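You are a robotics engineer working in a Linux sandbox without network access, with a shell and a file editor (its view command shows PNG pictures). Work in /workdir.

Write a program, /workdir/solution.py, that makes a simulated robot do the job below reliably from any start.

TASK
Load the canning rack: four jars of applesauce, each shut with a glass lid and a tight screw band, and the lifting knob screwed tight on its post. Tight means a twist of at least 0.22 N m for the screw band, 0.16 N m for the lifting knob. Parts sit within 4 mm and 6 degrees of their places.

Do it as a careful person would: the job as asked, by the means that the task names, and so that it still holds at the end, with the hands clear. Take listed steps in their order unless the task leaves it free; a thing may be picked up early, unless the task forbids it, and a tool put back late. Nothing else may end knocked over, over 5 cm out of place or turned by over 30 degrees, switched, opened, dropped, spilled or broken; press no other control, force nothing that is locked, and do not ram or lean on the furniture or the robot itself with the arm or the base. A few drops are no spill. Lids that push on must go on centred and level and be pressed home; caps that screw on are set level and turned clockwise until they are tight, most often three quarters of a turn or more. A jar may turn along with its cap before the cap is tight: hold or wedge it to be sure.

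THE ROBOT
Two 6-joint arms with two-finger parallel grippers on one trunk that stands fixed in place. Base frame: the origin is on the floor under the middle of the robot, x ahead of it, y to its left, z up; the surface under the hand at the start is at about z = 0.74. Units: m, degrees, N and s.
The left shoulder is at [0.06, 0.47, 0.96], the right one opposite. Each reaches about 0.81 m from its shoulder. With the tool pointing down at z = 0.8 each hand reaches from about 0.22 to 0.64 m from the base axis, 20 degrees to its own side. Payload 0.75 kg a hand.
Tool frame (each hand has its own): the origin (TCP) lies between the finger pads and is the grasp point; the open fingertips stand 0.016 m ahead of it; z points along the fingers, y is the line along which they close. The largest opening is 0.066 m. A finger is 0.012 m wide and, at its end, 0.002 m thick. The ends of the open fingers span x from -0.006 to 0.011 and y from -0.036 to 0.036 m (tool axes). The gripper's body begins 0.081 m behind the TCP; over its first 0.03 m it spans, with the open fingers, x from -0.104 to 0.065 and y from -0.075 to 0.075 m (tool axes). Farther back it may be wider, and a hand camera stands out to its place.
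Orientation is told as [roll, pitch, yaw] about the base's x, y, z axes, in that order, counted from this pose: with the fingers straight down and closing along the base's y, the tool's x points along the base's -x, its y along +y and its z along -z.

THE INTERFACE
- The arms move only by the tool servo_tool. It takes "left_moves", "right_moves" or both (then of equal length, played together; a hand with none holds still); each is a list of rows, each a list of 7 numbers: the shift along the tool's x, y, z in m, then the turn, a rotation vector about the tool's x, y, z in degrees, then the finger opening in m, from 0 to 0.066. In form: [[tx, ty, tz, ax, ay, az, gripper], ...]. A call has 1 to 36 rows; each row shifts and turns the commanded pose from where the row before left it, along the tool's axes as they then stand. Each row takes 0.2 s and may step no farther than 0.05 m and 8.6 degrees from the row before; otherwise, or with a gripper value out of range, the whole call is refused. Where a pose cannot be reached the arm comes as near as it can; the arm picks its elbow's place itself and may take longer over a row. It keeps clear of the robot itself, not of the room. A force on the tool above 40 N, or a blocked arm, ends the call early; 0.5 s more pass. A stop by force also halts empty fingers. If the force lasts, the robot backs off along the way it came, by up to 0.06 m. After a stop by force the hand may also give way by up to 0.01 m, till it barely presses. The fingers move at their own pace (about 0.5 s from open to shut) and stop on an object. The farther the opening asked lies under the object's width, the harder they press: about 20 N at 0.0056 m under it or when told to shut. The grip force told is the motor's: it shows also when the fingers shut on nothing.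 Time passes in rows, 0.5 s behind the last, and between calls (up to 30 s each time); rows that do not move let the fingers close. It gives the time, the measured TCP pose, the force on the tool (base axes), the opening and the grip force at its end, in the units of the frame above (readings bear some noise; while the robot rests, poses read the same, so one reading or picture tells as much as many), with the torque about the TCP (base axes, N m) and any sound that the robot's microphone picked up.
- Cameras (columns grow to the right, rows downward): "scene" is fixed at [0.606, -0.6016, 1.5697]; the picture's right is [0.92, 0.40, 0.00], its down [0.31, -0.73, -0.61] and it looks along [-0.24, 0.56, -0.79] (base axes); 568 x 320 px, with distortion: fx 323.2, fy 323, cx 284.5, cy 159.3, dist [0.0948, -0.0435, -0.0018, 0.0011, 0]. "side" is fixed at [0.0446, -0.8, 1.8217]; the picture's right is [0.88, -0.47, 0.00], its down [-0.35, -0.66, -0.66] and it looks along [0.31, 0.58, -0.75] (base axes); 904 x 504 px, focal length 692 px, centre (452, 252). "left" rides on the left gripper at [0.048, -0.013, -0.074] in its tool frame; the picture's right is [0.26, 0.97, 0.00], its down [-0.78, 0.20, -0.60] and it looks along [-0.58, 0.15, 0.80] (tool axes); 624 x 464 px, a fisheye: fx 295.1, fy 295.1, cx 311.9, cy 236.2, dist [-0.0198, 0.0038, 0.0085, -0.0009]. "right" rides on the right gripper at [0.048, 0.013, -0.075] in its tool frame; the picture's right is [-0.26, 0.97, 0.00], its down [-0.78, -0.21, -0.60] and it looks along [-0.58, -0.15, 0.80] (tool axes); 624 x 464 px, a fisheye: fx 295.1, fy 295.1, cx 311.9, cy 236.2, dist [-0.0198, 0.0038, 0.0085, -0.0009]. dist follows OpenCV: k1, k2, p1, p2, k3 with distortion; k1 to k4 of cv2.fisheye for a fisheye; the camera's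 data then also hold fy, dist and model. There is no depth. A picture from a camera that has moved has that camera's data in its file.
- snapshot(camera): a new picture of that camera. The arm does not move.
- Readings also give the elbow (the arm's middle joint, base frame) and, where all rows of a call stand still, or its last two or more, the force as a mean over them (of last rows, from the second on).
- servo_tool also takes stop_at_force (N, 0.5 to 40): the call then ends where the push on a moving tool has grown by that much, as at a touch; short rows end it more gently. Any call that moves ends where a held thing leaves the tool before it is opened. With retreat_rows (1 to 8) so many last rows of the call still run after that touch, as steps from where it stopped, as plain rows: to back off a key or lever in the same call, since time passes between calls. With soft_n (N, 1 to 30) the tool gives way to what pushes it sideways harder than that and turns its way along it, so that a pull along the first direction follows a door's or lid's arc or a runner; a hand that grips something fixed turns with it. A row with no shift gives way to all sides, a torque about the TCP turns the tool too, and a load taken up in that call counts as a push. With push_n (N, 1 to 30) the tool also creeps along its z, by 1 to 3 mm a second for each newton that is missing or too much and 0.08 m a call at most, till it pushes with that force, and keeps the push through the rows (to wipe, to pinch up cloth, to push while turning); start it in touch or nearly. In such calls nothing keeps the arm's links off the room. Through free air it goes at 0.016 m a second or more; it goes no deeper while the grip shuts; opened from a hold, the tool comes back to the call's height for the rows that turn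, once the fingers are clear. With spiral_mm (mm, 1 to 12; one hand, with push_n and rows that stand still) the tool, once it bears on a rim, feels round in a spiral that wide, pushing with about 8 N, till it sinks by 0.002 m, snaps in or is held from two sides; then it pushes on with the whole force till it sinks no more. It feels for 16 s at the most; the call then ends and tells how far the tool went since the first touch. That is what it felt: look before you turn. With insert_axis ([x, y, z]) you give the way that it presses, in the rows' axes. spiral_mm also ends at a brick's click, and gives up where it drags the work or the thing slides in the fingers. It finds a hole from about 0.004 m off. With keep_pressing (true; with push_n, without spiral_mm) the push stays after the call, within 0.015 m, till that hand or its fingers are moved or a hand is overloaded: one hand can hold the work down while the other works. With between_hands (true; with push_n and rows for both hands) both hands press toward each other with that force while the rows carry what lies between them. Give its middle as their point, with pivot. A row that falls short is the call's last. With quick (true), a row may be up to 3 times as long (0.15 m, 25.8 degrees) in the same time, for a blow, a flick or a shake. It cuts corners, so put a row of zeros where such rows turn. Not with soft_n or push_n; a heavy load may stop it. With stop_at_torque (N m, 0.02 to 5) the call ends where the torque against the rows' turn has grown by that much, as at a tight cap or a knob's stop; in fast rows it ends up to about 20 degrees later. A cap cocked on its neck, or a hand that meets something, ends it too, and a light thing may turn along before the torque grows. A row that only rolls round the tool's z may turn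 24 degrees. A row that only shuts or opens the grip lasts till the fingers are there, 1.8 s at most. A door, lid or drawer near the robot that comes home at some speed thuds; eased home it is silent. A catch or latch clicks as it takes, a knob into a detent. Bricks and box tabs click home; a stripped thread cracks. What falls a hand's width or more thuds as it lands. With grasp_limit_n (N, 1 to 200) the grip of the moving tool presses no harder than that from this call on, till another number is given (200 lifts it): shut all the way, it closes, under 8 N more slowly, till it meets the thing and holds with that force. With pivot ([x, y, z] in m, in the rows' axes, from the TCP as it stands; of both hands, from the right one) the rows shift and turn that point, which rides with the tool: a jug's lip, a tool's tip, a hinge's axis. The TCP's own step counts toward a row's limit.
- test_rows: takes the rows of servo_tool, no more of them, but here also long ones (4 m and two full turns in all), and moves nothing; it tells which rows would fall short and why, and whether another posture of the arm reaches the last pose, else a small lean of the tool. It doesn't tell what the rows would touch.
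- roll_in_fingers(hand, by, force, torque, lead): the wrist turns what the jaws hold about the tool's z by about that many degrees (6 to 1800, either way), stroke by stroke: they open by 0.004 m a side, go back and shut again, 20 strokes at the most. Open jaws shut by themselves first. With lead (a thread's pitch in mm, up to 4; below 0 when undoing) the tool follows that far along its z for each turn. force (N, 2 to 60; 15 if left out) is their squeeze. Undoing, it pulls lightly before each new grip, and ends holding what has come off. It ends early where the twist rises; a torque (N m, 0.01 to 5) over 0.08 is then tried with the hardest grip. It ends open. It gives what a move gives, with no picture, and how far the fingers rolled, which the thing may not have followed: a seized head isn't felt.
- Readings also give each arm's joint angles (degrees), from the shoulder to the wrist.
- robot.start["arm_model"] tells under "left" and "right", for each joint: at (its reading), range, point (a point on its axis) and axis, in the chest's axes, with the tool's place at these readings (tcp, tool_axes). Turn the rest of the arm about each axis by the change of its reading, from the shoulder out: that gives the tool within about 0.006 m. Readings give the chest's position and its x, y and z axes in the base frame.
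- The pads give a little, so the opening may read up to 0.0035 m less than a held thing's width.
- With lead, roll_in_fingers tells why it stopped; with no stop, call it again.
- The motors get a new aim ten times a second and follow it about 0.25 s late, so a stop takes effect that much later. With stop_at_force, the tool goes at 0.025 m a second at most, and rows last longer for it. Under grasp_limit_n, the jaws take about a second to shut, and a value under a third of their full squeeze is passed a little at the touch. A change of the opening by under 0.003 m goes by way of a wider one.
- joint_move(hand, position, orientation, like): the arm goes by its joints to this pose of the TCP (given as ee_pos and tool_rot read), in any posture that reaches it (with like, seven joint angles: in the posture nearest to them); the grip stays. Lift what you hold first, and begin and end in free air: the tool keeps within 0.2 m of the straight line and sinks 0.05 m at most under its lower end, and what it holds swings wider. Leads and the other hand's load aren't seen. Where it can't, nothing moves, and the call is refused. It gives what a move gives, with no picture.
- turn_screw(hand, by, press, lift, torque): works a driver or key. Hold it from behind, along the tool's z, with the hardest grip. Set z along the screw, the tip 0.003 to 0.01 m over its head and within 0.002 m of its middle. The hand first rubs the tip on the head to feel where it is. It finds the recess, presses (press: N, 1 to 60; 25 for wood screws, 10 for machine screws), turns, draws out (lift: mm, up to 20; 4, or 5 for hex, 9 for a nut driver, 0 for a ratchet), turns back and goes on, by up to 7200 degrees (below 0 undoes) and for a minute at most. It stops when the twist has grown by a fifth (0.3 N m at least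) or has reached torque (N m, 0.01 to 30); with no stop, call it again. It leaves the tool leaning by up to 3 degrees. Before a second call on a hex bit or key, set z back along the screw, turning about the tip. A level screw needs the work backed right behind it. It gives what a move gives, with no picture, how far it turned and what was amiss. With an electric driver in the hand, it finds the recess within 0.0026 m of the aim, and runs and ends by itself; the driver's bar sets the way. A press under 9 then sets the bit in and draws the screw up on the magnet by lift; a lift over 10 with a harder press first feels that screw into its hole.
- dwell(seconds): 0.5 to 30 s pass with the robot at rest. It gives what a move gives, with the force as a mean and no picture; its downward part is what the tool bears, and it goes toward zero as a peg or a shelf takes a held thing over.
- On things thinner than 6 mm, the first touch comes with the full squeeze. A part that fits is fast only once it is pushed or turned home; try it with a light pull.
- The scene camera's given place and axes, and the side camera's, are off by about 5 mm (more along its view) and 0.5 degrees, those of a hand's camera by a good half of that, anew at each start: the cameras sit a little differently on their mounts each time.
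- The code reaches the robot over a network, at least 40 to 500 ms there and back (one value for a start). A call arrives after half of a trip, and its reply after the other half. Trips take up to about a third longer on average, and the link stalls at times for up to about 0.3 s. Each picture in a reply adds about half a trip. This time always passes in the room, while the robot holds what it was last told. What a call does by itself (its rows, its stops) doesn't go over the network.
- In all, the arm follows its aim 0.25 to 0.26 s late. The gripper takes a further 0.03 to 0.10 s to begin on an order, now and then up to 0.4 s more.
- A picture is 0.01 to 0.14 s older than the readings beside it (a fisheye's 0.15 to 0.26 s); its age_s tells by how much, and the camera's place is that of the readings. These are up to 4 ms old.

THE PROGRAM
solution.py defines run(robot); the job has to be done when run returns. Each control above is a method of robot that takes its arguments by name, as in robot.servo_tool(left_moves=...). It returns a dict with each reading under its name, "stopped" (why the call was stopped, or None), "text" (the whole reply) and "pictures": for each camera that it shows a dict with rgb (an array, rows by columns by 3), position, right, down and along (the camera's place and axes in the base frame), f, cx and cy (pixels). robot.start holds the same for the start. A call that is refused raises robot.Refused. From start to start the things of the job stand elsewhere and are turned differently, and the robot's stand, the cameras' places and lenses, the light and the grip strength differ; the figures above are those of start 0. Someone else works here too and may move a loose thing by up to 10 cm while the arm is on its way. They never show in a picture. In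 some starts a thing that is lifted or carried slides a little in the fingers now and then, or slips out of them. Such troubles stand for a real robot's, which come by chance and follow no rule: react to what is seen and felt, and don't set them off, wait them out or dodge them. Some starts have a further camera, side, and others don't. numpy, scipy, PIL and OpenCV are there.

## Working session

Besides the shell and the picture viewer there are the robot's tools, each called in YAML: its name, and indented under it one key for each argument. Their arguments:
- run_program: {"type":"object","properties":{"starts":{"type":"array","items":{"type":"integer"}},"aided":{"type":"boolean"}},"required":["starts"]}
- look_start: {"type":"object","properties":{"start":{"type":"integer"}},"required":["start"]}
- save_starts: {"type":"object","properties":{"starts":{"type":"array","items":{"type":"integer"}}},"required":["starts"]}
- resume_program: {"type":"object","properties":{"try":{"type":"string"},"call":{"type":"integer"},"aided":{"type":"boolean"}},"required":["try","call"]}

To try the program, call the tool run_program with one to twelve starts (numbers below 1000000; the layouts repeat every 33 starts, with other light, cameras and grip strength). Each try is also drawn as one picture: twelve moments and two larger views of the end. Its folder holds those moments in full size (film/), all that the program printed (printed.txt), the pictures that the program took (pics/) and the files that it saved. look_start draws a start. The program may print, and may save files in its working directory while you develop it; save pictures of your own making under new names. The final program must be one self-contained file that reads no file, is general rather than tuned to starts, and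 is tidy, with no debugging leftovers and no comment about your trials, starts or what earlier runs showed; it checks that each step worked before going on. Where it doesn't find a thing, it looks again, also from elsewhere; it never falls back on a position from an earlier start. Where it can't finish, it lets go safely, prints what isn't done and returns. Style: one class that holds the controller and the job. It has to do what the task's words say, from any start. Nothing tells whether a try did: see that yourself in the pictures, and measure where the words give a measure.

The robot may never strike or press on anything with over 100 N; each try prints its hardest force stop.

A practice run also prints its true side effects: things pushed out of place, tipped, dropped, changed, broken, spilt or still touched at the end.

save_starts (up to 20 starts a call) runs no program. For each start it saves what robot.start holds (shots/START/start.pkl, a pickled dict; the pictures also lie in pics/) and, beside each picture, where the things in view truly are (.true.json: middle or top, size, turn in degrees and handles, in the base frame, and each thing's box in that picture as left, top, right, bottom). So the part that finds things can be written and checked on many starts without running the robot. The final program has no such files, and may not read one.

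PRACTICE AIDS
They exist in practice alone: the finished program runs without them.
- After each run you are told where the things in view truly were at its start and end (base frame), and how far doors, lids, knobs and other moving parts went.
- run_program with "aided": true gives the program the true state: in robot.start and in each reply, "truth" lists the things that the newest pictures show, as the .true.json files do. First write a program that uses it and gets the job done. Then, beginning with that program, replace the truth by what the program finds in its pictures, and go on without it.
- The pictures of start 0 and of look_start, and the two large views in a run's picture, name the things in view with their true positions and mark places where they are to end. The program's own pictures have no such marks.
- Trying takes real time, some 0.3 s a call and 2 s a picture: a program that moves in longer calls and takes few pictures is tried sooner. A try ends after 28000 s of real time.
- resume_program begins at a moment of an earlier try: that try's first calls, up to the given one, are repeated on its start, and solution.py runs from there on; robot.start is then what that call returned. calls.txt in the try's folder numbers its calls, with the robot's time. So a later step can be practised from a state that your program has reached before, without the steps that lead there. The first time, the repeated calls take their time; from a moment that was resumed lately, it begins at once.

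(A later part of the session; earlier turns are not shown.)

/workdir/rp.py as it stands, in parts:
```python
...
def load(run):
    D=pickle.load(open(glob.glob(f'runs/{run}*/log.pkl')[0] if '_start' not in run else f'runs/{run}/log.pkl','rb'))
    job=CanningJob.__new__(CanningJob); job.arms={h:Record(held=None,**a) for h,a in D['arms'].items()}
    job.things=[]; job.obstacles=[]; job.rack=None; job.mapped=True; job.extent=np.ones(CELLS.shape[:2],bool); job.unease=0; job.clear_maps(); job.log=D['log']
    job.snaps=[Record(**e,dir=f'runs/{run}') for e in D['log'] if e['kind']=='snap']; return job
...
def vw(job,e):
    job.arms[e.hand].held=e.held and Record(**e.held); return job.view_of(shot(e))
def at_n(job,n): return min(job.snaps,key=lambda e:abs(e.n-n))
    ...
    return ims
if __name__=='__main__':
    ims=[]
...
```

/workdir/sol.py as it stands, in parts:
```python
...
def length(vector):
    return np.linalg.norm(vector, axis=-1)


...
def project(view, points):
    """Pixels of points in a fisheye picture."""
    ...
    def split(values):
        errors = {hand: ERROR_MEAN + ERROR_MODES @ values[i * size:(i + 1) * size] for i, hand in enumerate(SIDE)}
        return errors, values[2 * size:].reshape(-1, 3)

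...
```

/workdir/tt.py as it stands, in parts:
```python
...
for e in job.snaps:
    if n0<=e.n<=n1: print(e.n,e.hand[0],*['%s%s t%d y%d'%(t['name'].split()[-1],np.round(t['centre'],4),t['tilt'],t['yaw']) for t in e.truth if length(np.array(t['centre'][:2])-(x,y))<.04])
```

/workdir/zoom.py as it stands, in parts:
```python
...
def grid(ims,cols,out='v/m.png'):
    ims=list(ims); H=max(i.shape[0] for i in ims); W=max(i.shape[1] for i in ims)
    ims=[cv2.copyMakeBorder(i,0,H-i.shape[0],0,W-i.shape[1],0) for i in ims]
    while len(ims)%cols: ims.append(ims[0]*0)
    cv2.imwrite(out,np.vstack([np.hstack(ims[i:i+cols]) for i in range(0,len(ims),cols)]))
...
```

run_program:
  starts: [35,36,39,44,45,46,49,51,55,57,58,60]
  aided: true

```text
start 35: the program ran to its end; ended at 502 s after 184 calls; force stops 0; side effects: none; picture: runs/032_start35/film.png
truly, at the start (base frame, m): canning rack middle [0.523, -0.024, 0.798], turned -86.0 degrees; preserving jar middle [0.436, 0.146, 0.774], turned 70.0 degrees; glass lid middle [0.323, -0.235, 0.754], turned 134.0 degrees; preserving jar middle [0.345, 0.229, 0.774], turned 63.0 degrees; glass lid middle [0.441, -0.243, 0.754], turned -91.0 degrees; preserving jar middle [0.346, 0.084, 0.774], turned -63.0 degrees; glass lid middle [0.503, -0.223, 0.754], turned 90.0 degrees; preserving jar middle [0.53, 0.161, 0.774], turned -168.0 degrees; glass lid middle [0.605, -0.27, 0.751], turned 84.0 degrees; screw band middle [0.304, -0.096, 0.75], turned 155.0 degrees; screw band middle [0.431, -0.338, 0.75], turned 151.0 degrees; screw band middle [0.303, -0.346, 0.75], turned 153.0 degrees; screw band middle [0.698, -0.291, 0.75], turned -24.0 degrees; lifting knob middle [0.298, -0.011,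 0.757], turned 109.0 degrees; lid board middle [0.464, -0.223, 0.744], turned 90.0 degrees; gear head middle [0.398, -0.435, 0.766], turned -90.0 degrees
truly, at the end (base frame, m): canning rack middle [0.523, -0.024, 0.798], turned -86.0 degrees; preserving jar middle [0.436, 0.146, 0.774], turned 70.0 degrees; glass lid middle [0.323, -0.235, 0.754], turned 134.0 degrees; preserving jar middle [0.345, 0.229, 0.774], turned 63.0 degrees; glass lid middle [0.441, -0.243, 0.754], turned -91.0 degrees; preserving jar middle [0.364, -0.004, 0.774], turned -46.0 degrees; glass lid middle [0.364, -0.003, 0.809], turned 125.0 degrees; preserving jar middle [0.53, 0.161, 0.774], turned -168.0 degrees; glass lid middle [0.605, -0.27, 0.751], turned 84.0 degrees; screw band middle [0.304, -0.096, 0.75], turned 155.0 degrees; screw band middle [0.431, -0.338, 0.75], turned 151.0 degrees; screw band middle [0.364, -0.004, 0.808], turned 35.0 degrees; screw band middle [0.698, -0.291, 0.75], turned -24.0 degrees; lifting knob middle [0.298, -0.011, 0.757], turned 109.0 degrees; gear head middle [0.398, -0.435, 0.766], turned -90.0 degrees; mashing paddle middle [0.355, -0.518, 0.757], turned 110.0 degrees
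END [] calls 184 troubles 0

start 36: the program ran to its end; ended at 683 s after 280 calls; force stops 0; side effects: none; picture: runs/032_start36/film.png
truly, at the start (base frame, m): canning rack middle [0.484, 0.056, 0.798], turned -97.0 degrees; preserving jar middle [0.429, 0.323, 0.774], turned 13.0 degrees; glass lid middle [0.297, -0.083, 0.751], turned 150.0 degrees; preserving jar middle [0.325, 0.277, 0.774], turned 32.0 degrees; glass lid middle [0.32, 0.024, 0.746], turned -4.0 degrees; preserving jar middle [0.531, 0.228, 0.774], turned -173.0 degrees; glass lid middle [0.705, -0.236, 0.746], turned 96.0 degrees; preserving jar middle [0.545, 0.328, 0.774], turned 140.0 degrees; glass lid middle [0.575, -0.117, 0.754], turned 90.0 degrees; screw band middle [0.336, -0.201, 0.75], turned 78.0 degrees; screw band middle [0.315, -0.322, 0.75], turned 105.0 degrees; screw band middle [0.431, -0.253, 0.75], turned 177.0 degrees; screw band middle [0.582, -0.228, 0.75], turned 147.0 degrees; lifting knob middle [0.44, 0.222, 0.757], turned -128.0 degrees; lid board middle [0.458, -0.117, 0.744], turned 90.0 degrees; motor unit middle [0.508, -0.33, 0.8], turned -90.0 degrees
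truly, at the end (base frame, m): canning rack middle [0.484, 0.056, 0.798], turned -97.0 degrees; preserving jar middle [0.429, 0.323, 0.774], turned 13.0 degrees; glass lid middle [0.379, -0.033, 0.809], turned 159.0 degrees; preserving jar middle [0.269, -0.002, 0.774], turned -10.0 degrees; glass lid middle [0.269, -0.001, 0.809], turned 9.0 degrees; preserving jar middle [0.378, -0.034, 0.774], turned 178.0 degrees; glass lid middle [0.705, -0.236, 0.746], turned 96.0 degrees; preserving jar middle [0.545, 0.328, 0.774], turned 140.0 degrees; glass lid middle [0.575, -0.117, 0.754], turned 90.0 degrees; screw band middle [0.328, 0.033, 0.75], turned 174.0 degrees; screw band middle [0.378, -0.034, 0.808], turned 22.0 degrees; screw band middle [0.431, -0.253, 0.75], turned 177.0 degrees; screw band middle [0.582, -0.228, 0.75], turned 147.0 degrees; lifting knob middle [0.44, 0.222, 0.757], turned -128.0 degrees; mashing paddle middle [0.356, -0.418, 0.757], turned 110.0 degrees; gear head middle [0.398, -0.335, 0.766], turned -90.0 degrees
END [] calls 280 troubles 1

start 39: the program ran to its end; ended at 403 s after 169 calls; force stops 0; side effects: none; picture: runs/032_start39/film.png
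truly, at the start (base frame, m): canning rack middle [0.523, 0.019, 0.798], turned -92.0 degrees; preserving jar middle [0.33, 0.23, 0.774], turned -49.0 degrees; glass lid middle [0.367, 0.01, 0.746], turned 127.0 degrees; preserving jar middle [0.473, 0.182, 0.774], turned -85.0 degrees; glass lid middle [0.42, -0.2, 0.754], turned -25.0 degrees; preserving jar middle [0.557, 0.179, 0.774], turned -103.0 degrees; glass lid middle [0.344, -0.069, 0.746], turned 101.0 degrees; preserving jar middle [0.644, 0.211, 0.774], turned 30.0 degrees; glass lid middle [0.569, -0.192, 0.754], turned -3.0 degrees; screw band middle [0.376, -0.293, 0.75], turned -72.0 degrees; screw band middle [0.638, -0.311, 0.75], turned -164.0 degrees; screw band middle [0.463, -0.287, 0.75], turned -168.0 degrees; screw band middle [0.552, -0.303, 0.75], turned 2.0 degrees; lifting knob middle [0.34, 0.131, 0.757], turned 71.0 degrees; lid board middle [0.535, -0.175, 0.744], turned 96.0 degrees; gear head middle [0.448, -0.385, 0.766], turned -90.0 degrees
truly, at the end (base frame, m): canning rack middle [0.523, 0.019, 0.798], turned -92.0 degrees; preserving jar middle [0.409, -0.092, 0.774], turned -36.0 degrees; glass lid middle [0.367, 0.01, 0.746], turned 127.0 degrees; preserving jar middle [0.473, 0.182, 0.774], turned -85.0 degrees; glass lid middle [0.409, -0.092, 0.809], turned -15.0 degrees; preserving jar middle [0.557, 0.179, 0.774], turned -103.0 degrees; glass lid middle [0.344, -0.069, 0.746], turned 101.0 degrees; preserving jar middle [0.644, 0.211, 0.774], turned 30.0 degrees; glass lid middle [0.569, -0.192, 0.754], turned -3.0 degrees; screw band middle [0.376, -0.293, 0.75], turned -72.0 degrees; screw band middle [0.638, -0.311, 0.75], turned -164.0 degrees; screw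 band middle [0.409, -0.092, 0.808], turned 106.0 degrees; screw band middle [0.552, -0.303, 0.75], turned 2.0 degrees; lifting knob middle [0.34, 0.131, 0.757], turned 71.0 degrees; mashing paddle middle [0.405, -0.468, 0.757], turned 110.0 degrees; gear head middle [0.448, -0.385, 0.766], turned -90.0 degrees
END [] calls 169 troubles 0

start 44: the program ran to its end; ended at 520 s after 189 calls; force stops 0; side effects: none; picture: runs/032_start44/film.png
truly, at the start (base frame, m): canning rack middle [0.501, 0.06, 0.798], turned -77.0 degrees; preserving jar middle [0.444, 0.242, 0.774], turned -176.0 degrees; glass lid middle [0.301, -0.109, 0.752], turned 0.0 degrees; preserving jar middle [0.441, 0.327, 0.774], turned 157.0 degrees; glass lid middle [0.577, -0.219, 0.746], turned 66.0 degrees; preserving jar middle [0.317, 0.239, 0.774], turned -56.0 degrees; glass lid middle [0.32, -0.299, 0.746], turned -81.0 degrees; preserving jar middle [0.59, 0.261, 0.774], turned 6.0 degrees; glass lid middle [0.374, -0.116, 0.754], turned 54.0 degrees; screw band middle [0.32, -0.201, 0.75], turned 80.0 degrees; screw band middle [0.294, 0.095, 0.75], turned 94.0 degrees; screw band middle [0.47, -0.209, 0.75], turned 19.0 degrees; screw band middle [0.683, -0.259, 0.75], turned -17.0 degrees; lifting knob middle [0.519, 0.228, 0.757], turned -13.0 degrees; gear head middle [0.398, -0.335, 0.766], turned -90.0 degrees; motor unit middle [0.508, -0.33, 0.8], turned -90.0 degrees
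truly, at the end (base frame, m): canning rack middle [0.501, 0.06, 0.798], turned -77.0 degrees; preserving jar middle [0.444, 0.242, 0.774], turned -176.0 degrees; glass lid middle [0.301, -0.109, 0.752], turned 0.0 degrees; preserving jar middle [0.441, 0.327, 0.774], turned 157.0 degrees; glass lid middle [0.577, -0.219, 0.746], turned 66.0 degrees; preserving jar middle [0.298, 0.012, 0.774], turned -76.0 degrees; glass lid middle [0.32, -0.299, 0.746], turned -81.0 degrees; preserving jar middle [0.59, 0.261, 0.774], turned 6.0 degrees; glass lid middle [0.297, 0.011, 0.809], turned 81.0 degrees; screw band middle [0.298, 0.012, 0.808], turned -59.0 degrees; screw band middle [0.294, 0.095, 0.75], turned 94.0 degrees; screw band middle [0.47, -0.209, 0.75], turned 19.0 degrees; screw band middle [0.683, -0.259, 0.75], turned -17.0 degrees; lifting knob middle [0.519, 0.228, 0.757], turned -13.0 degrees; mashing paddle middle [0.356, -0.418, 0.757], turned 110.0 degrees; gear head middle [0.398, -0.335, 0.766], turned -90.0 degrees
END [] calls 189 troubles 0

start 45: the program ran to its end; ended at 517 s after 233 calls; force stops 0; side effects: can band on the floor; can lid is still touched; picture: runs/032_start45/film.png
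truly, at the start (base frame, m): canning rack middle [0.516, 0.031, 0.798], turned -85.0 degrees; preserving jar middle [0.317, 0.091, 0.774], turned 43.0 degrees; glass lid middle [0.364, -0.241, 0.746], turned 126.0 degrees; preserving jar middle [0.415, 0.248, 0.774], turned 141.0 degrees; glass lid middle [0.469, -0.167, 0.754], turned 90.0 degrees; preserving jar middle [0.556, 0.212, 0.774], turned -92.0 degrees; glass lid middle [0.547, -0.167, 0.754], turned 90.0 degrees; preserving jar middle [0.593, 0.288, 0.774], turned -98.0 degrees; glass lid middle [0.625, -0.167, 0.754], turned 90.0 degrees; screw band middle [0.339, -0.351, 0.75], turned -2.0 degrees; screw band middle [0.453, -0.268, 0.75], turned 73.0 degrees; screw band middle [0.591, -0.25, 0.75], turned -89.0 degrees; screw band middle [0.733, -0.346, 0.75], turned 126.0 degrees; lifting knob middle [0.333, -0.083, 0.757], turned -67.0 degrees; gear head middle [0.448, -0.385, 0.766], turned -90.0 degrees; motor unit middle [0.558, -0.38, 0.8], turned -90.0 degrees
truly, at the end (base frame, m): canning rack middle [0.516, 0.031, 0.798], turned -85.0 degrees; preserving jar middle [0.211, -0.041, 0.074], turned -88.0 degrees; glass lid middle [0.364, -0.241, 0.746], turned 126.0 degrees; preserving jar middle [0.415, 0.248, 0.774], turned 141.0 degrees; glass lid middle [0.119, 0.027, 0.146], turned 141.0 degrees; preserving jar middle [0.556, 0.212, 0.774], turned -92.0 degrees; glass lid middle [0.547, -0.167, 0.754], turned 90.0 degrees; preserving jar middle [0.593, 0.288, 0.774], turned -98.0 degrees; glass lid middle [0.625, -0.167, 0.754], turned 90.0 degrees; screw band middle [0.339, -0.351, 0.75], turned -2.0 degrees; screw band middle [0.453, -0.268, 0.75], turned 73.0 degrees; screw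 band middle [0.27, 0.081, 0.01], turned -32.0 degrees; screw band middle [0.733, -0.346, 0.75], turned 126.0 degrees; lifting knob middle [0.333, -0.083, 0.757], turned -67.0 degrees; mashing paddle middle [0.405, -0.468, 0.757], turned 110.0 degrees; gear head middle [0.448, -0.385, 0.766], turned -90.0 degrees
Not done: x (the banded is not where it was)
END ['x'] calls 233 troubles 5

start 46: the program ran to its end; ended at 722 s after 265 calls; force stops 0; side effects: none; picture: runs/032_start46/film.png
truly, at the start (base frame, m): canning rack middle [0.451, -0.038, 0.798], turned -90.0 degrees; preserving jar middle [0.373, 0.125, 0.774], turned 121.0 degrees; glass lid middle [0.297, -0.118, 0.746], turned -88.0 degrees; preserving jar middle [0.341, 0.215, 0.774], turned -175.0 degrees; glass lid middle [0.31, -0.248, 0.754], turned 8.0 degrees; preserving jar middle [0.511, 0.125, 0.774], turned -167.0 degrees; glass lid middle [0.687, -0.297, 0.746], turned -142.0 degrees; preserving jar middle [0.517, 0.221, 0.774], turned -39.0 degrees; glass lid middle [0.524, -0.24, 0.754], turned -28.0 degrees; screw band middle [0.319, -0.358, 0.75], turned -82.0 degrees; screw band middle [0.401, -0.341, 0.75], turned -2.0 degrees; screw band middle [0.485, -0.343, 0.75], turned 0.0 degrees; screw band middle [0.593, -0.325, 0.75], turned 85.0 degrees; lifting knob middle [0.288, 0.05, 0.757], turned 157.0 degrees; lid board middle [0.437, -0.232, 0.744], turned 89.0 degrees; motor unit middle [0.508, -0.43, 0.8], turned -90.0 degrees
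truly, at the end (base frame, m): canning rack middle [0.451, -0.038, 0.798], turned -90.0 degrees; preserving jar middle [0.286, -0.021, 0.774], turned 105.0 degrees; glass lid middle [0.297, -0.118, 0.746], turned -88.0 degrees; preserving jar middle [0.341, 0.215, 0.774], turned -175.0 degrees; glass lid middle [0.285, -0.022, 0.809], turned 30.0 degrees; preserving jar middle [0.511, 0.125, 0.774], turned -167.0 degrees; glass lid middle [0.687, -0.297, 0.746], turned -142.0 degrees; preserving jar middle [0.517, 0.221, 0.774], turned -39.0 degrees; glass lid middle [0.524, -0.24, 0.754], turned -28.0 degrees; screw band middle [0.319, -0.358, 0.75], turned -82.0 degrees; screw band middle [0.401, -0.341, 0.75], turned -2.0 degrees; screw band middle [0.485, -0.343, 0.75], turned 0.0 degrees; screw band middle [0.286, -0.021, 0.808], turned -28.0 degrees; lifting knob middle [0.288, 0.05, 0.757], turned 157.0 degrees; gear head middle [0.398, -0.435, 0.766], turned -90.0 degrees; mashing paddle middle [0.355, -0.518, 0.757], turned 110.0 degrees
END [] calls 265 troubles 2

start 49: the program ran to its end; ended at 536 s after 195 calls; force stops 0; side effects: none; picture: runs/032_start49/film.png
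truly, at the start (base frame, m): canning rack middle [0.488, 0.01, 0.798], turned -86.0 degrees; preserving jar middle [0.452, 0.176, 0.774], turned 86.0 degrees; glass lid middle [0.316, -0.26, 0.746], turned 93.0 degrees; preserving jar middle [0.318, 0.067, 0.774], turned -119.0 degrees; glass lid middle [0.316, -0.046, 0.746], turned -82.0 degrees; preserving jar middle [0.602, 0.228, 0.774], turned 121.0 degrees; glass lid middle [0.408, -0.19, 0.754], turned -102.0 degrees; preserving jar middle [0.436, 0.261, 0.774], turned 103.0 degrees; glass lid middle [0.536, -0.189, 0.754], turned 3.0 degrees; screw band middle [0.322, -0.347, 0.75], turned -61.0 degrees; screw band middle [0.415, -0.304, 0.75], turned 86.0 degrees; screw band middle [0.503, -0.261, 0.75], turned 91.0 degrees; screw band middle [0.642, -0.262, 0.75], turned 16.0 degrees; lifting knob middle [0.315, 0.18, 0.757], turned -161.0 degrees; motor unit middle [0.508, -0.38, 0.8], turned -90.0 degrees; gear head middle [0.398, -0.385, 0.766], turned -90.0 degrees
truly, at the end (base frame, m): canning rack middle [0.488, 0.01, 0.798], turned -86.0 degrees; preserving jar middle [0.452, 0.176, 0.774], turned 86.0 degrees; glass lid middle [0.289, 0.024, 0.809], turned 118.0 degrees; preserving jar middle [0.289, 0.024, 0.774], turned -125.0 degrees; glass lid middle [0.316, -0.046, 0.746], turned -82.0 degrees; preserving jar middle [0.602, 0.228, 0.774], turned 121.0 degrees; glass lid middle [0.408, -0.19, 0.754], turned -102.0 degrees; preserving jar middle [0.436, 0.261, 0.774], turned 103.0 degrees; glass lid middle [0.536, -0.189, 0.754], turned 3.0 degrees; screw band middle [0.322, -0.347, 0.75], turned -61.0 degrees; screw band middle [0.415, -0.304, 0.75], turned 86.0 degrees; screw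 band middle [0.289, 0.024, 0.808], turned 23.0 degrees; screw band middle [0.642, -0.262, 0.75], turned 16.0 degrees; lifting knob middle [0.315, 0.18, 0.757], turned -161.0 degrees; gear head middle [0.398, -0.385, 0.766], turned -90.0 degrees; mashing paddle middle [0.355, -0.468, 0.757], turned 110.0 degrees
END [] calls 195 troubles 0

start 51: the program ran to its end; ended at 387 s after 152 calls; force stops 0; side effects: none; picture: runs/032_start51/film.png
truly, at the start (base frame, m): canning rack middle [0.471, -0.042, 0.798], turned -91.0 degrees; preserving jar middle [0.362, 0.12, 0.774], turned 103.0 degrees; glass lid middle [0.311, -0.129, 0.746], turned -112.0 degrees; preserving jar middle [0.325, 0.218, 0.774], turned 24.0 degrees; glass lid middle [0.311, -0.386, 0.746], turned 103.0 degrees; preserving jar middle [0.472, 0.118, 0.774], turned -116.0 degrees; glass lid middle [0.497, -0.217, 0.754], turned 90.0 degrees; preserving jar middle [0.473, 0.206, 0.774], turned 5.0 degrees; glass lid middle [0.595, -0.212, 0.754], turned -116.0 degrees; screw band middle [0.296, -0.303, 0.75], turned -18.0 degrees; screw band middle [0.398, -0.323, 0.75], turned 173.0 degrees; screw band middle [0.56, -0.301, 0.75], turned 77.0 degrees; screw band middle [0.675, -0.311, 0.75], turned -76.0 degrees; lifting knob middle [0.294, -0.009, 0.757], turned 62.0 degrees; motor unit middle [0.508, -0.43, 0.8], turned -90.0 degrees; gear head middle [0.398, -0.435, 0.766], turned -90.0 degrees
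truly, at the end (base frame, m): canning rack middle [0.471, -0.042, 0.798], turned -91.0 degrees; preserving jar middle [0.28, -0.059, 0.774], turned 88.0 degrees; glass lid middle [0.311, -0.129, 0.746], turned -112.0 degrees; preserving jar middle [0.325, 0.218, 0.774], turned 24.0 degrees; glass lid middle [0.311, -0.386, 0.746], turned 103.0 degrees; preserving jar middle [0.472, 0.118, 0.774], turned -116.0 degrees; glass lid middle [0.28, -0.058, 0.809], turned 125.0 degrees; preserving jar middle [0.473, 0.206, 0.774], turned 5.0 degrees; glass lid middle [0.595, -0.212, 0.754], turned -116.0 degrees; screw band middle [0.296, -0.303, 0.75], turned -18.0 degrees; screw band middle [0.28, -0.059, 0.808], turned 91.0 degrees; screw band middle [0.56, -0.301, 0.75], turned 77.0 degrees; screw band middle [0.675, -0.311, 0.75], turned -76.0 degrees; lifting knob middle [0.294, -0.009, 0.757], turned 62.0 degrees; gear head middle [0.398, -0.435, 0.766], turned -90.0 degrees; mashing paddle middle [0.355, -0.518, 0.757], turned 110.0 degrees
END [] calls 152 troubles 0

start 55: the program ran to its end; ended at 472 s after 189 calls; force stops 0; side effects: none; picture: runs/032_start55/film.png
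truly, at the start (base frame, m): canning rack middle [0.501, -0.053, 0.798], turned -85.0 degrees; preserving jar middle [0.467, 0.13, 0.774], turned -148.0 degrees; glass lid middle [0.29, -0.168, 0.746], turned -128.0 degrees; preserving jar middle [0.294, 0.099, 0.774], turned 167.0 degrees; glass lid middle [0.303, -0.065, 0.746], turned 27.0 degrees; preserving jar middle [0.578, 0.132, 0.774], turned -179.0 degrees; glass lid middle [0.44, -0.255, 0.754], turned 164.0 degrees; preserving jar middle [0.354, 0.185, 0.774], turned -168.0 degrees; glass lid middle [0.605, -0.23, 0.754], turned 169.0 degrees; screw band middle [0.318, -0.344, 0.75], turned 149.0 degrees; screw band middle [0.413, -0.351, 0.75], turned -54.0 degrees; screw band middle [0.724, -0.328, 0.75], turned 35.0 degrees; screw band middle [0.566, -0.353, 0.75], turned 91.0 degrees; lifting knob middle [0.29, 0.013, 0.757], turned 115.0 degrees; gear head middle [0.398, -0.435, 0.766], turned -90.0 degrees; lid board middle [0.462, -0.232, 0.744], turned 89.0 degrees
truly, at the end (base frame, m): canning rack middle [0.501, -0.053, 0.798], turned -85.0 degrees; preserving jar middle [0.467, 0.13, 0.774], turned -148.0 degrees; glass lid middle [0.29, -0.168, 0.746], turned -128.0 degrees; preserving jar middle [0.355, -0.012, 0.774], turned 163.0 degrees; glass lid middle [0.356, -0.013, 0.809], turned 31.0 degrees; preserving jar middle [0.578, 0.132, 0.774], turned -179.0 degrees; glass lid middle [0.44, -0.255, 0.754], turned 164.0 degrees; preserving jar middle [0.354, 0.185, 0.774], turned -168.0 degrees; glass lid middle [0.605, -0.23, 0.754], turned 169.0 degrees; screw band middle [0.355, -0.012, 0.808], turned 110.0 degrees; screw band middle [0.413, -0.351, 0.75], turned -54.0 degrees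; screw band middle [0.724, -0.328, 0.75], turned 35.0 degrees; screw band middle [0.566, -0.353, 0.75], turned 91.0 degrees; lifting knob middle [0.29, 0.013, 0.757], turned 115.0 degrees; gear head middle [0.398, -0.435, 0.766], turned -90.0 degrees; mashing paddle middle [0.355, -0.518, 0.757], turned 110.0 degrees
END [] calls 189 troubles 0

start 57: the program ran to its end; ended at 466 s after 185 calls; force stops 0; side effects: none; picture: runs/032_start57/film.png
truly, at the start (base frame, m): canning rack middle [0.467, -0.043, 0.798], turned -90.0 degrees; preserving jar middle [0.443, 0.117, 0.774], turned 70.0 degrees; glass lid middle [0.409, -0.277, 0.746], turned 178.0 degrees; preserving jar middle [0.322, 0.193, 0.774], turned -169.0 degrees; glass lid middle [0.308, -0.011, 0.746], turned -175.0 degrees; preserving jar middle [0.583, 0.116, 0.774], turned -112.0 degrees; glass lid middle [0.297, -0.114, 0.746], turned 130.0 degrees; preserving jar middle [0.469, 0.216, 0.774], turned -118.0 degrees; glass lid middle [0.589, -0.439, 0.746], turned 98.0 degrees; screw band middle [0.31, -0.362, 0.75], turned 52.0 degrees; screw band middle [0.41, -0.36, 0.75], turned -48.0 degrees; screw band middle [0.522, -0.309, 0.75], turned -48.0 degrees; screw band middle [0.727, -0.322, 0.75], turned 70.0 degrees; lifting knob middle [0.292, 0.085, 0.757], turned -121.0 degrees; lid board middle [0.458, -0.217, 0.744], turned 90.0 degrees; gear head middle [0.398, -0.435, 0.766], turned -90.0 degrees
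truly, at the end (base frame, m): canning rack middle [0.467, -0.043, 0.798], turned -90.0 degrees; preserving jar middle [0.365, -0.14, 0.774], turned 12.0 degrees; glass lid middle [0.409, -0.277, 0.746], turned 178.0 degrees; preserving jar middle [0.322, 0.193, 0.774], turned -169.0 degrees; glass lid middle [0.365, -0.141, 0.809], turned -169.0 degrees; preserving jar middle [0.583, 0.116, 0.774], turned -112.0 degrees; glass lid middle [0.297, -0.114, 0.746], turned 130.0 degrees; preserving jar middle [0.469, 0.216, 0.774], turned -118.0 degrees; glass lid middle [0.589, -0.439, 0.746], turned 98.0 degrees; screw band middle [0.365, -0.14, 0.808], turned 69.0 degrees; screw band middle [0.41, -0.36, 0.75], turned -48.0 degrees; screw band middle [0.522, -0.309, 0.75], turned -48.0 degrees; screw band middle [0.727, -0.322, 0.75], turned 70.0 degrees; lifting knob middle [0.292, 0.085, 0.757], turned -121.0 degrees; gear head middle [0.398, -0.435, 0.766], turned -90.0 degrees; mashing paddle middle [0.355, -0.518, 0.757], turned 110.0 degrees
END [] calls 185 troubles 0

start 58: the program ran to its end; ended at 618 s after 255 calls; force stops 0; side effects: can band on the floor; picture: runs/032_start58/film.png
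truly, at the start (base frame, m): canning rack middle [0.518, -0.002, 0.798], turned -86.0 degrees; preserving jar middle [0.49, 0.168, 0.774], turned 73.0 degrees; glass lid middle [0.321, -0.163, 0.746], turned -125.0 degrees; preserving jar middle [0.379, 0.24, 0.774], turned -84.0 degrees; glass lid middle [0.731, -0.31, 0.746], turned 96.0 degrees; preserving jar middle [0.59, 0.183, 0.774], turned -77.0 degrees; glass lid middle [0.547, -0.167, 0.754], turned 90.0 degrees; preserving jar middle [0.587, 0.269, 0.774], turned -78.0 degrees; glass lid middle [0.645, -0.163, 0.754], turned -61.0 degrees; screw band middle [0.437, -0.272, 0.75], turned 131.0 degrees; screw band middle [0.35, 0.019, 0.75], turned 140.0 degrees; screw band middle [0.528, -0.278, 0.75], turned 108.0 degrees; screw band middle [0.609, -0.25, 0.75], turned 90.0 degrees; lifting knob middle [0.343, 0.151, 0.757], turned 151.0 degrees; lid board middle [0.508, -0.167, 0.744], turned 90.0 degrees; gear head middle [0.448, -0.385, 0.766], turned -90.0 degrees
truly, at the end (base frame, m): canning rack middle [0.518, -0.002, 0.798], turned -86.0 degrees; preserving jar middle [0.341, -0.052, 0.774], turned -140.0 degrees; glass lid middle [0.341, -0.051, 0.809], turned -65.0 degrees; preserving jar middle [0.379, 0.24, 0.774], turned -84.0 degrees; glass lid middle [0.731, -0.31, 0.746], turned 96.0 degrees; preserving jar middle [0.59, 0.183, 0.774], turned -77.0 degrees; glass lid middle [0.547, -0.167, 0.754], turned 90.0 degrees; preserving jar middle [0.587, 0.269, 0.774], turned -78.0 degrees; glass lid middle [0.645, -0.163, 0.754], turned -61.0 degrees; screw band middle [-0.891, -1.758, 0.028], turned -142.0 degrees; screw band middle [0.341, -0.052, 0.808], turned 73.0 degrees;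 screw band middle [0.528, -0.278, 0.75], turned 108.0 degrees; screw band middle [0.609, -0.25, 0.75], turned 90.0 degrees; lifting knob middle [0.343, 0.151, 0.757], turned 151.0 degrees; mashing paddle middle [0.405, -0.468, 0.757], turned 110.0 degrees; gear head middle [0.448, -0.385, 0.766], turned -90.0 degrees
END [] calls 255 troubles 3

start 60: the program ran to its end; ended at 394 s after 156 calls; force stops 0; side effects: none; picture: runs/032_start60/film.png
truly, at the start (base frame, m): canning rack middle [0.498, 0.116, 0.798], turned -91.0 degrees; preserving jar middle [0.457, 0.274, 0.774], turned 108.0 degrees; glass lid middle [0.396, -0.154, 0.746], turned -106.0 degrees; preserving jar middle [0.321, 0.336, 0.774], turned 108.0 degrees; glass lid middle [0.299, 0.029, 0.746], turned 55.0 degrees; preserving jar middle [0.428, 0.365, 0.774], turned 24.0 degrees; glass lid middle [0.657, -0.254, 0.746], turned -9.0 degrees; preserving jar middle [0.574, 0.313, 0.774], turned 171.0 degrees; glass lid middle [0.39, -0.072, 0.754], turned 22.0 degrees; screw band middle [0.3, -0.209, 0.75], turned 83.0 degrees; screw band middle [0.296, 0.144, 0.75], turned 72.0 degrees; screw band middle [0.48, -0.17, 0.75], turned 95.0 degrees; screw band middle [0.616, -0.182, 0.75], turned 90.0 degrees; lifting knob middle [0.313, 0.227, 0.757], turned -158.0 degrees; gear head middle [0.398, -0.285, 0.766], turned -90.0 degrees; lid board middle [0.458, -0.067, 0.744], turned 90.0 degrees
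truly, at the end (base frame, m): canning rack middle [0.498, 0.116, 0.798], turned -91.0 degrees; preserving jar middle [0.276, -0.13, 0.774], turned 73.0 degrees; glass lid middle [0.396, -0.154, 0.746], turned -106.0 degrees; preserving jar middle [0.321, 0.336, 0.774], turned 108.0 degrees; glass lid middle [0.276, -0.13, 0.809], turned 58.0 degrees; preserving jar middle [0.428, 0.365, 0.774], turned 24.0 degrees; glass lid middle [0.657, -0.254, 0.746], turned -9.0 degrees; preserving jar middle [0.574, 0.313, 0.774], turned 171.0 degrees; glass lid middle [0.39, -0.072, 0.754], turned 22.0 degrees; screw band middle [0.276, -0.13, 0.808], turned -33.0 degrees; screw band middle [0.296, 0.144, 0.75], turned 72.0 degrees; screw band middle [0.48, -0.17, 0.75], turned 95.0 degrees; screw band middle [0.616, -0.182, 0.75], turned 90.0 degrees; lifting knob middle [0.313, 0.227, 0.757], turned -158.0 degrees; drive rod middle [0.323, -0.575, 0.787], turned 90.0 degrees; mashing paddle middle [0.355, -0.368, 0.757], turned 110.0 degrees
END [] calls 156 troubles 0
```

```bash
cd /workdir; for s in 35 36 39 44 45 46 49 51 55 57 58 60; do echo "== $s"; grep "sits\|TROUBLE" runs/032_start$s/ev.txt | cut -c1-130; done
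```

```text
== 35
  97   262   sits True lid True [ 3.6 -0.8 19.7] lean1.9 err[-1.4 -2.9  0.2] tilt1
 127   339   sits True band True [ 4.1 -1.1 17.8] lean0.6 err[-1.  -3.3  0.1] tilt0
== 36
  84   216   sits True lid True [ 2.9 -0.4 17. ] lean1.1 err[-1.1 -0.7 -0.5] tilt0
 112   278   sits True band True [ 7.1  1.  24.9] lean3.4 err[ -3.4  -4.7 -11.4] tilt42
 122   297  TROUBLE the banded is not where it was
 204   493   sits True lid True [ 7.9 -1.8 18.9] lean0.9 err[-1.  -1.   0.2] tilt2
 226   544   sits True band True [ 4.6 -0.4 18.6] lean0.5 err[-1.9 -0.4 -0. ] tilt1
== 39
  96   229   sits True lid True [ 6.5 -0.6 19.8] lean0.5 err[-0.4  0.  -0.3] tilt1
 117   273   sits True band True [ 4.6 -0.7 17.9] lean1.4 err[-0.2 -1.1  0.6] tilt1
== 44
  92   253   sits True lid True [ 5.2 -0.4 20.3] lean0.5 err[-3.2 -0.8  0.5] tilt1
 132   356   sits True band True [ 6.6 -0.5 15.4] lean0.6 err[-2.9 -1.9  0.9] tilt0
== 45
  81   196   sits True lid True [ 5.4 -0.7 18. ] lean3.0 err[ 0.5 -0.7 -0.7] tilt2
 102   240   sits True band True [ 4.  -0.7 17.2] lean7.0 err[ 0.3 -1.4 -0.1] tilt9
 126   290  TROUBLE the jar has not come up with its band
 151   348  TROUBLE the right hand has missed the shut
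 162   364  TROUBLE the banded is not where it was
 216   489  TROUBLE the right hand has missed the shut
 227   505  TROUBLE the banded is not where it was
== 46
 102   280   sits True lid True [ 2.3 -0.4 19. ] lean0.1 err[-0.3 -0.3  1.1] tilt1
 124   339   sits False band True [ 8.6 -0.4 15.5] lean37.4 err[ 0.4 -0.5  1.1] tilt36
 127   345  TROUBLE the band has slipped in the fingers
 154   410  TROUBLE the band has been moved
 210   561   sits True band True [ 2.8  0.8 18.5] lean0.9 err[0.1 0.8 1.8] tilt0
== 49
 103   284   sits True lid True [ 4.6 -0.4 19.5] lean0.3 err[-1.7 -1.8 -0.9] tilt1
 142   386   sits True band True [ 6.5 -0.7 18.1] lean0.1 err[-1.8 -1.6  0. ] tilt0
== 51
  80   204   sits True lid True [ 5.9 -0.5 18.8] lean0.9 err[ 0.4 -1.  -1.1] tilt1
 100   248   sits True band True [ 3.5 -0.7 17. ] lean6.6 err[ 0.4 -1.2 -0.4] tilt8
== 55
 108   270   sits True lid True [ 4.  -0.9 19.3] lean0.3 err[ 0.1 -0.1 -0.6] tilt1
 129   319   sits True band True [ 3.4 -1.  18. ] lean0.2 err[-0.8 -0.8 -0. ] tilt2
== 57
  90   226   sits True lid True [ 3.5 -0.4 18.8] lean0.6 err[-0.2 -0.7  0.5] tilt2
 125   306   sits True band True [ 6.5 -0.6 16. ] lean0.2 err[-0.1 -1.   0.4] tilt1
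== 58
  86   220   sits True lid True [ 3.6 -0.7 17.6] lean7.1 err[-1.5 -1.6  0.2] tilt10
 109   271   sits True band True [ 5.6 -0.8 17.2] lean1.5 err[-1.7 -1.4 -0.5] tilt3
 133   324  TROUBLE the jar has not come up with its band
 164   398  TROUBLE the jar has not come up with its band
 178   431  TROUBLE the banded has turned out to be a lidded one
 201   480   sits True band True [ 3.5 -0.8 20.2] lean0.2 err[-1.2 -0.8 -0.5] tilt1
== 60
  82   211   sits True lid True [ 3.9 -0.8 18.3] lean0.9 err[ 0.2 -0.8 -1.4] tilt0
 103   255   sits True band True [ 4.3 -0.9 16.4] lean1.6 err[-0.4 -0.7 -0.7] tilt1
```

```bash
cd /workdir && f(){ echo "== $1"; awk -v a=$2 -v b=$3 '$1>=a && $1<=b' runs/032_start$1/ev.txt | cut -c1-170; }; f 45 37 175
```

```text
== 45
  41   110   seen jar[0.317 0.09  0.74 ] err[-0.5 -1.   0.2] tilt0
  44   118   settle l [-0.1 -0.3 -0.2]
  46   124   down l [ 0.2 -0.4 -0.3] F [-3.1, 3.3, -0.4]
  47   125   grip l 0.0547 32.2
  49   129   inhand jar True [ 5.8  0.4 43.3] lean5.1 err[-0.9  1.   0.6] tilt6
  51   134   settle l [-0.9  0.2 -1.9]
  53   139   lower l [ 0.9 -2.2  2.6] F [-1.5, 2.1, -0.7]
  57   145   seen jar[ 0.339 -0.017  0.74 ] err[-0.7 -0.6  0.3] tilt0
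  57   145  carry_out PLAN right lid[ 0.469 -0.167  0.745]->jar [ 0.339 -0.017  0.803] t0 y-10/0 c0.1
  66   164   gauged lid[ 0.469 -0.168  0.748] lean0.0 err[ 0.4 -0.8  0.5] tilt0
  66   164  carry_out PLAN right lid[ 0.469 -0.168  0.748]->jar [ 0.339 -0.017  0.803] t0 y-20/0 c0.2
  69   172   settle r [ 0.4 -0.7  1.2]
  71   175   down r [ 0.2 -0.5 -1.7] F [0.5, 1.0, -0.7]
  72   177   grip r 0.0469 18.7
  72   177   OFFSETS [-0.0005 -0.0056  0.    ] [-0.0033  0.0025  0.    ]
  74   181   inhand lid True [ 4.8 -0.6 18.2] lean2.2 err[ 0.4 -0.5 -0.2] tilt3
  74   181   seen jar[ 0.341 -0.016  0.74 ] err[ 1.3 -0.5  0.2] tilt0
  78   191   settle r [ 0.6 -0.4 -0.8]
  80   196   lower r [-0.2  0.5  2.4] F [-3.3, -6.0, -0.8]
  81   196   sits True lid True [ 5.4 -0.7 18. ] lean3.0 err[ 0.5 -0.7 -0.7] tilt2
  85   202   seen lidded[ 0.34 -0.02  0.74] err[-0. -4.  0.] tilt0
  85   202  carry_out PLAN right band[ 0.591 -0.251  0.74 ]->lidded [ 0.34  -0.02   0.803] t5 y0/0 c0.9
  88   208   seen band[ 0.591 -0.251  0.74 ] err[-0.4 -1.1  0.4] tilt0
  92   218   settle r [-0.3  0.8  1.8]
  94   222   down r [-0.2 -0.5 -2.5] F [6.8, 2.6, -1.3]
  95   224   grip r 0.0552 32.6
  95   224   OFFSETS [-0.0026 -0.0043  0.    ] [ 0.0027 -0.0034  0.    ]
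  97   228   inhand band True [ 4.7 -0.8 17.6] lean0.5 err[ 0.5 -1.3 -0.7] tilt0
  97   228   seen lidded[ 0.339 -0.02   0.74 ] err[-0.5 -4.5  0.1] tilt0
  99   234   settle r [-0.1  0.  -0.6]
 101   240   lower r [1.7 2.7 5.4] F [-2.7, -5.9, 1.1]
 102   240   sits True band True [ 4.  -0.7 17.2] lean7.0 err[ 0.3 -1.4 -0.1] tilt9
 106   246   seen banded[ 0.339 -0.021  0.745] err[-0.7 -5.   5.3] tilt0
 106   246  screw_band banded[ 0.339 -0.021  0.745]
 109   250   seen banded[ 0.339 -0.021  0.745] err[-1.2 -5.2  4.7] tilt0
 111   256   settle r [0.5 0.1 1.1]
 114   263   down r [ 0.2 -0.4 -1.9] F [1.5, 0.6, -1.3]
 115   264   grip r 0.0555 32.5
 116   268   roll r 320 q6 159 T 0.08 z0.8181 F [1.0, 0.1, 0.7] 0.0555 False
 119   275   down r [ 0.2 -0.7 -1.7] F [-2.1, -3.1, -1.2]
 120   276   grip r 0.0551 33.0
 121   277   roll r 40 q6 -119 T -0.01 z0.8181 F [-1.8, -2.8, -1.2] 0.0551 False
 126   290  TROUBLE the jar has not come up with its band
 126   290  recover
 127   292   end_hoist
 128   298    lower r [0.  0.8 0.8] F [1.9, 3.8, 0.4]
 131   304    roll r 120 q6 0 T 0.0 z0.8501 F [-0.2, -0.7, -1.1] 0.0658 False
 137   318   roll r 0 q6 0 T 0.02 z0.8863 F [-3.8, -7.1, -2.5] 0.0658 False
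 137   318  screw_band banded[ 0.339 -0.021  0.745]
 140   322   seen banded[ 0.342 -0.02   0.744] err[ 6.5 -3.4  4.3] tilt0
 142   327   settle r [-0.1 -0.1 -2.1]
 145   334   down r [-0.1 -0.1 -0.1] F [2.0, 2.8, 0.5]
 146   335   grip r 0.0558 33.4
 147   339   roll r 320 q6 159 T 0.02 z0.8204 F [0.2, 0.0, 0.8] 0.0558 False
 150   346   down r [-0.1  0.3  1.3] F [0.5, 1.8, -0.6]
 151   348   grip r 0.0 25.5
 151   348  TROUBLE the right hand has missed the shut
 151   348  recover
 155   354   roll r 159 q6 -1 T 0.02 z0.8561 F [-1.2, -1.8, -0.6] 0.0659 False
 155   354  screw_band banded[ 0.343 -0.02   0.744]
 162   364   lose banded[ 0.343 -0.02   0.744]
 162   364   lose banded[ 0.343 -0.02   0.744]
 162   364  TROUBLE the banded is not where it was
 162   364  recover
 166   370  survey
```

```bash
cd /workdir && f(){ echo "== $1"; awk -v a=$2 -v b=$3 '$1>=a && $1<=b' runs/032_start$1/ev.txt | cut -c1-140; }; f 58 72 180; cat > t52.py <<'E'
from rp import *
def crop(job,e,at,K=2,H=110,txt=''):
    v=vw(job,e); im=cv2.cvtColor(v.rgb,4); c=project(v,at).astype(int); c=np.clip(c,H,[624-H,464-H])
    im=cv2.resize(im[c[1]-H:c[1]+H,c[0]-H:c[0]+H],None,fx=K,fy=K,interpolation=cv2.INTER_CUBIC); cv2.putText(im,txt,(3,15),0,.5,(0,255,255)); return im
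if __name__=='__main__':
    ims=[]
    for a in sys.argv[1:]:
        r,xy,ns=a.split(':'); job=load(r); at=np.array([*map(float,xy.split(',')),.80])
        for n in map(int,ns.split(',')):
            e=at_n(job,n); ims.append(crop(job,e,at,1.6,txt='%s %d'%(r[4:],e.n)))
            print(r,e.n,*['%s%s t%d'%(t['name'].split()[1],t['centre'],t['tilt']) for t in e.truth if length((t['centre']-at)[:2])<.04])
    grid(ims,6)
E
python t52.py 032_start45:.339,-.017:81,85,102,106,126,140 032_start58:.34,-.05:86,90,109,113,133,146 032_start36:.27,0:84,88,108,112,116,118
```

```text
== 58
  72   189   settle r [-0.1 -0.1 -0.1]
  74   192   down r [-0.7 -1.3 -0.6] F [-2.4, -1.4, -1.1]
  75   194   grip r 0.0471 17.5
  75   194   OFFSETS [0.0019 0.0045 0.    ] [-0.0039  0.0011  0.    ]
  77   198   inhand lid True [ 4.8 -0.5 18.4] lean1.3 err[-1.1 -0.3 -0.8] tilt1
  77   198   seen jar[ 0.337 -0.065  0.74 ] err[-0.1 -0.8  0.2] tilt0
  84   217   settle r [0.1 1.1 1.6]
  85   220   lower r [0.6 0.3 1.1] F [3.0, 2.4, 1.3]
  86   220   sits True lid True [ 3.6 -0.7 17.6] lean7.1 err[-1.5 -1.6  0.2] tilt10
  90   226   seen lidded[ 0.339 -0.06   0.741] err[2.3 3.2 0.6] tilt0
  90   226  carry_out PLAN right band[ 0.437 -0.274  0.74 ]->lidded [ 0.339 -0.06   0.803] t0 y20/0 c0.2
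  93   233   seen band[ 0.436 -0.273  0.741] err[-1.  -1.3  1. ] tilt0
  95   239   settle r [ 0.3 -0.1  2. ]
  97   243   down r [-0.1  0.6 -1.2] F [-6.0, -2.7, -0.6]
  98   244   grip r 0.0552 30.5
  98   244   OFFSETS [-0.0048  0.0014  0.    ] [-0.0033  0.0043  0.    ]
 100   249   inhand band True [ 4.9 -0.9 17.5] lean1.6 err[-1.  -0.7 -0.8] tilt0
 100   249   seen lidded[ 0.34 -0.06  0.74] err[2.7 3.3 0.2] tilt0
 106   266   settle r [ 0.3 -0.2 -0.9]
 108   271   lower r [2.6 2.9 5.1] F [-2.5, -2.5, 6.4]
 109   271   sits True band True [ 5.6 -0.8 17.2] lean1.5 err[-1.7 -1.4 -0.5] tilt3
 113   278   seen banded[ 0.337 -0.055  0.745] err[1.4 6.6 5.3] tilt0
 113   278  screw_band banded[ 0.337 -0.055  0.745]
 116   282   seen banded[ 0.337 -0.056  0.746] err[1.5 6.4 5.6] tilt0
 118   288   settle r [ 0.  -0.3  0.8]
 121   295   down r [0.4 0.3 0.8] F [-1.6, -3.3, -0.8]
 122   296   grip r 0.055 30.2
 123   300   roll r 320 q6 159 T 0.03 z0.8207 F [-3.7, -5.7, 0.6] 0.055 False
 126   307   down r [ 0.   0.4 -0.7] F [-1.5, -0.8, -0.6]
 127   309   grip r 0.055 30.0
 128   310   roll r 40 q6 -119 T 0.03 z0.8187 F [-2.8, -4.7, -0.8] 0.055 False
 133   324  TROUBLE the jar has not come up with its band
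 133   324  recover
 134   325   end_hoist
 135   332    lower r [0.8 0.7 0.1] F [0.8, -0.1, 0.6]
 138   338    roll r 119 q6 0 T 0.05 z0.8501 F [-1.8, -2.6, -1.6] 0.0659 False
 144   353   roll r 0 q6 0 T 0.03 z0.8854 F [2.8, 3.8, 0.4] 0.0659 False
 144   353  screw_band banded[ 0.337 -0.056  0.746]
 147   356   seen banded[ 0.337 -0.053  0.744] err[-6.1  0.2  3.8] tilt0
 149   362   settle r [ 0.7 -0.5 -0.5]
 152   369   down r [ 0.3 -0.   0.2] F [-1.0, -2.1, -1.4]
 153   370   grip r 0.0553 29.5
 154   374   roll r 320 q6 159 T 0.03 z0.8200 F [2.3, 1.6, -0.4] 0.0553 False
 157   381   down r [2.2 2.8 1.3] F [3.0, 4.3, 0.4]
 158   383   grip r 0.0554 29.6
 159   384   roll r 40 q6 -119 T -0.02 z0.8191 F [2.5, 3.6, -0.7] 0.0554 False
 164   398  TROUBLE the jar has not come up with its band
 164   398  recover
 165   399   end_hoist
 166   407    lower r [ 1.7  4.3 15.4] F [-6.5, -8.9, 14.7]
 169   412    roll r 118 q6 0 T -0.01 z0.8649 F [-3.6, -5.0, -1.8] 0.066 False
 175   427   roll r 0 q6 0 T 0.03 z0.9000 F [0.4, 0.6, -1.4] 0.066 False
 175   427  screw_band banded[ 0.336 -0.054  0.744]
 178   431  TROUBLE the banded has turned out to be a lidded one
 178   431  recover
032_start45 81 jar[0.34, -0.016, 0.774] t0 lid[0.34, -0.021, 0.815] t2
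032_start45 85 jar[0.34, -0.016, 0.774] t0 lid[0.339, -0.02, 0.812] t10
032_start45 102 jar[0.34, -0.016, 0.774] t0 lid[0.339, -0.02, 0.812] t10 band[0.338, -0.021, 0.818] t9
032_start45 106 jar[0.34, -0.016, 0.774] t0 lid[0.339, -0.02, 0.812] t10 band[0.338, -0.02, 0.817] t4
032_start45 126 jar[0.336, -0.017, 0.774] t0 lid[0.341, -0.019, 0.813] t13 band[0.342, -0.02, 0.89] t1
032_start45 140 jar[0.336, -0.017, 0.774] t0 lid[0.341, -0.019, 0.813] t12 band[0.341, -0.02, 0.817] t3
032_start58 86 jar[0.337, -0.063, 0.774] t0 lid[0.341, -0.058, 0.813] t10
032_start58 90 jar[0.337, -0.063, 0.774] t0 lid[0.34, -0.06, 0.812] t11
032_start58 109 jar[0.336, -0.062, 0.774] t0 lid[0.338, -0.055, 0.814] t13 band[0.339, -0.054, 0.818] t3
032_start58 113 jar[0.336, -0.062, 0.774] t0 lid[0.338, -0.056, 0.813] t15 band[0.338, -0.055, 0.818] t1
032_start58 133 jar[0.342, -0.053, 0.774] t0 lid[0.338, -0.053, 0.812] t10 band[0.338, -0.051, 0.901] t4
032_start58 147 jar[0.343, -0.053, 0.774] t0 lid[0.338, -0.052, 0.812] t10 band[0.338, -0.052, 0.817] t4
032_start36 84 jar[0.276, -0.029, 0.774] t0 lid[0.28, -0.031, 0.815] t0
032_start36 88 jar[0.276, -0.029, 0.774] t0 lid[0.279, -0.031, 0.812] t10
032_start36 107 jar[0.276, -0.028, 0.774] t0 lid[0.28, -0.029, 0.812] t10 band[0.297, 0.004, 0.894] t10
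032_start36 112 jar[0.276, -0.028, 0.774] t0 lid[0.28, -0.029, 0.812] t9 band[0.286, -0.017, 0.818] t42
032_start36 116 jar[0.276, -0.028, 0.774] t0 lid[0.279, -0.028, 0.812] t8 band[0.287, -0.017, 0.818] t43
032_start36 118 jar[0.276, -0.028, 0.774] t0 lid[0.279, -0.028, 0.812] t8 band[0.287, -0.017, 0.818] t43
```

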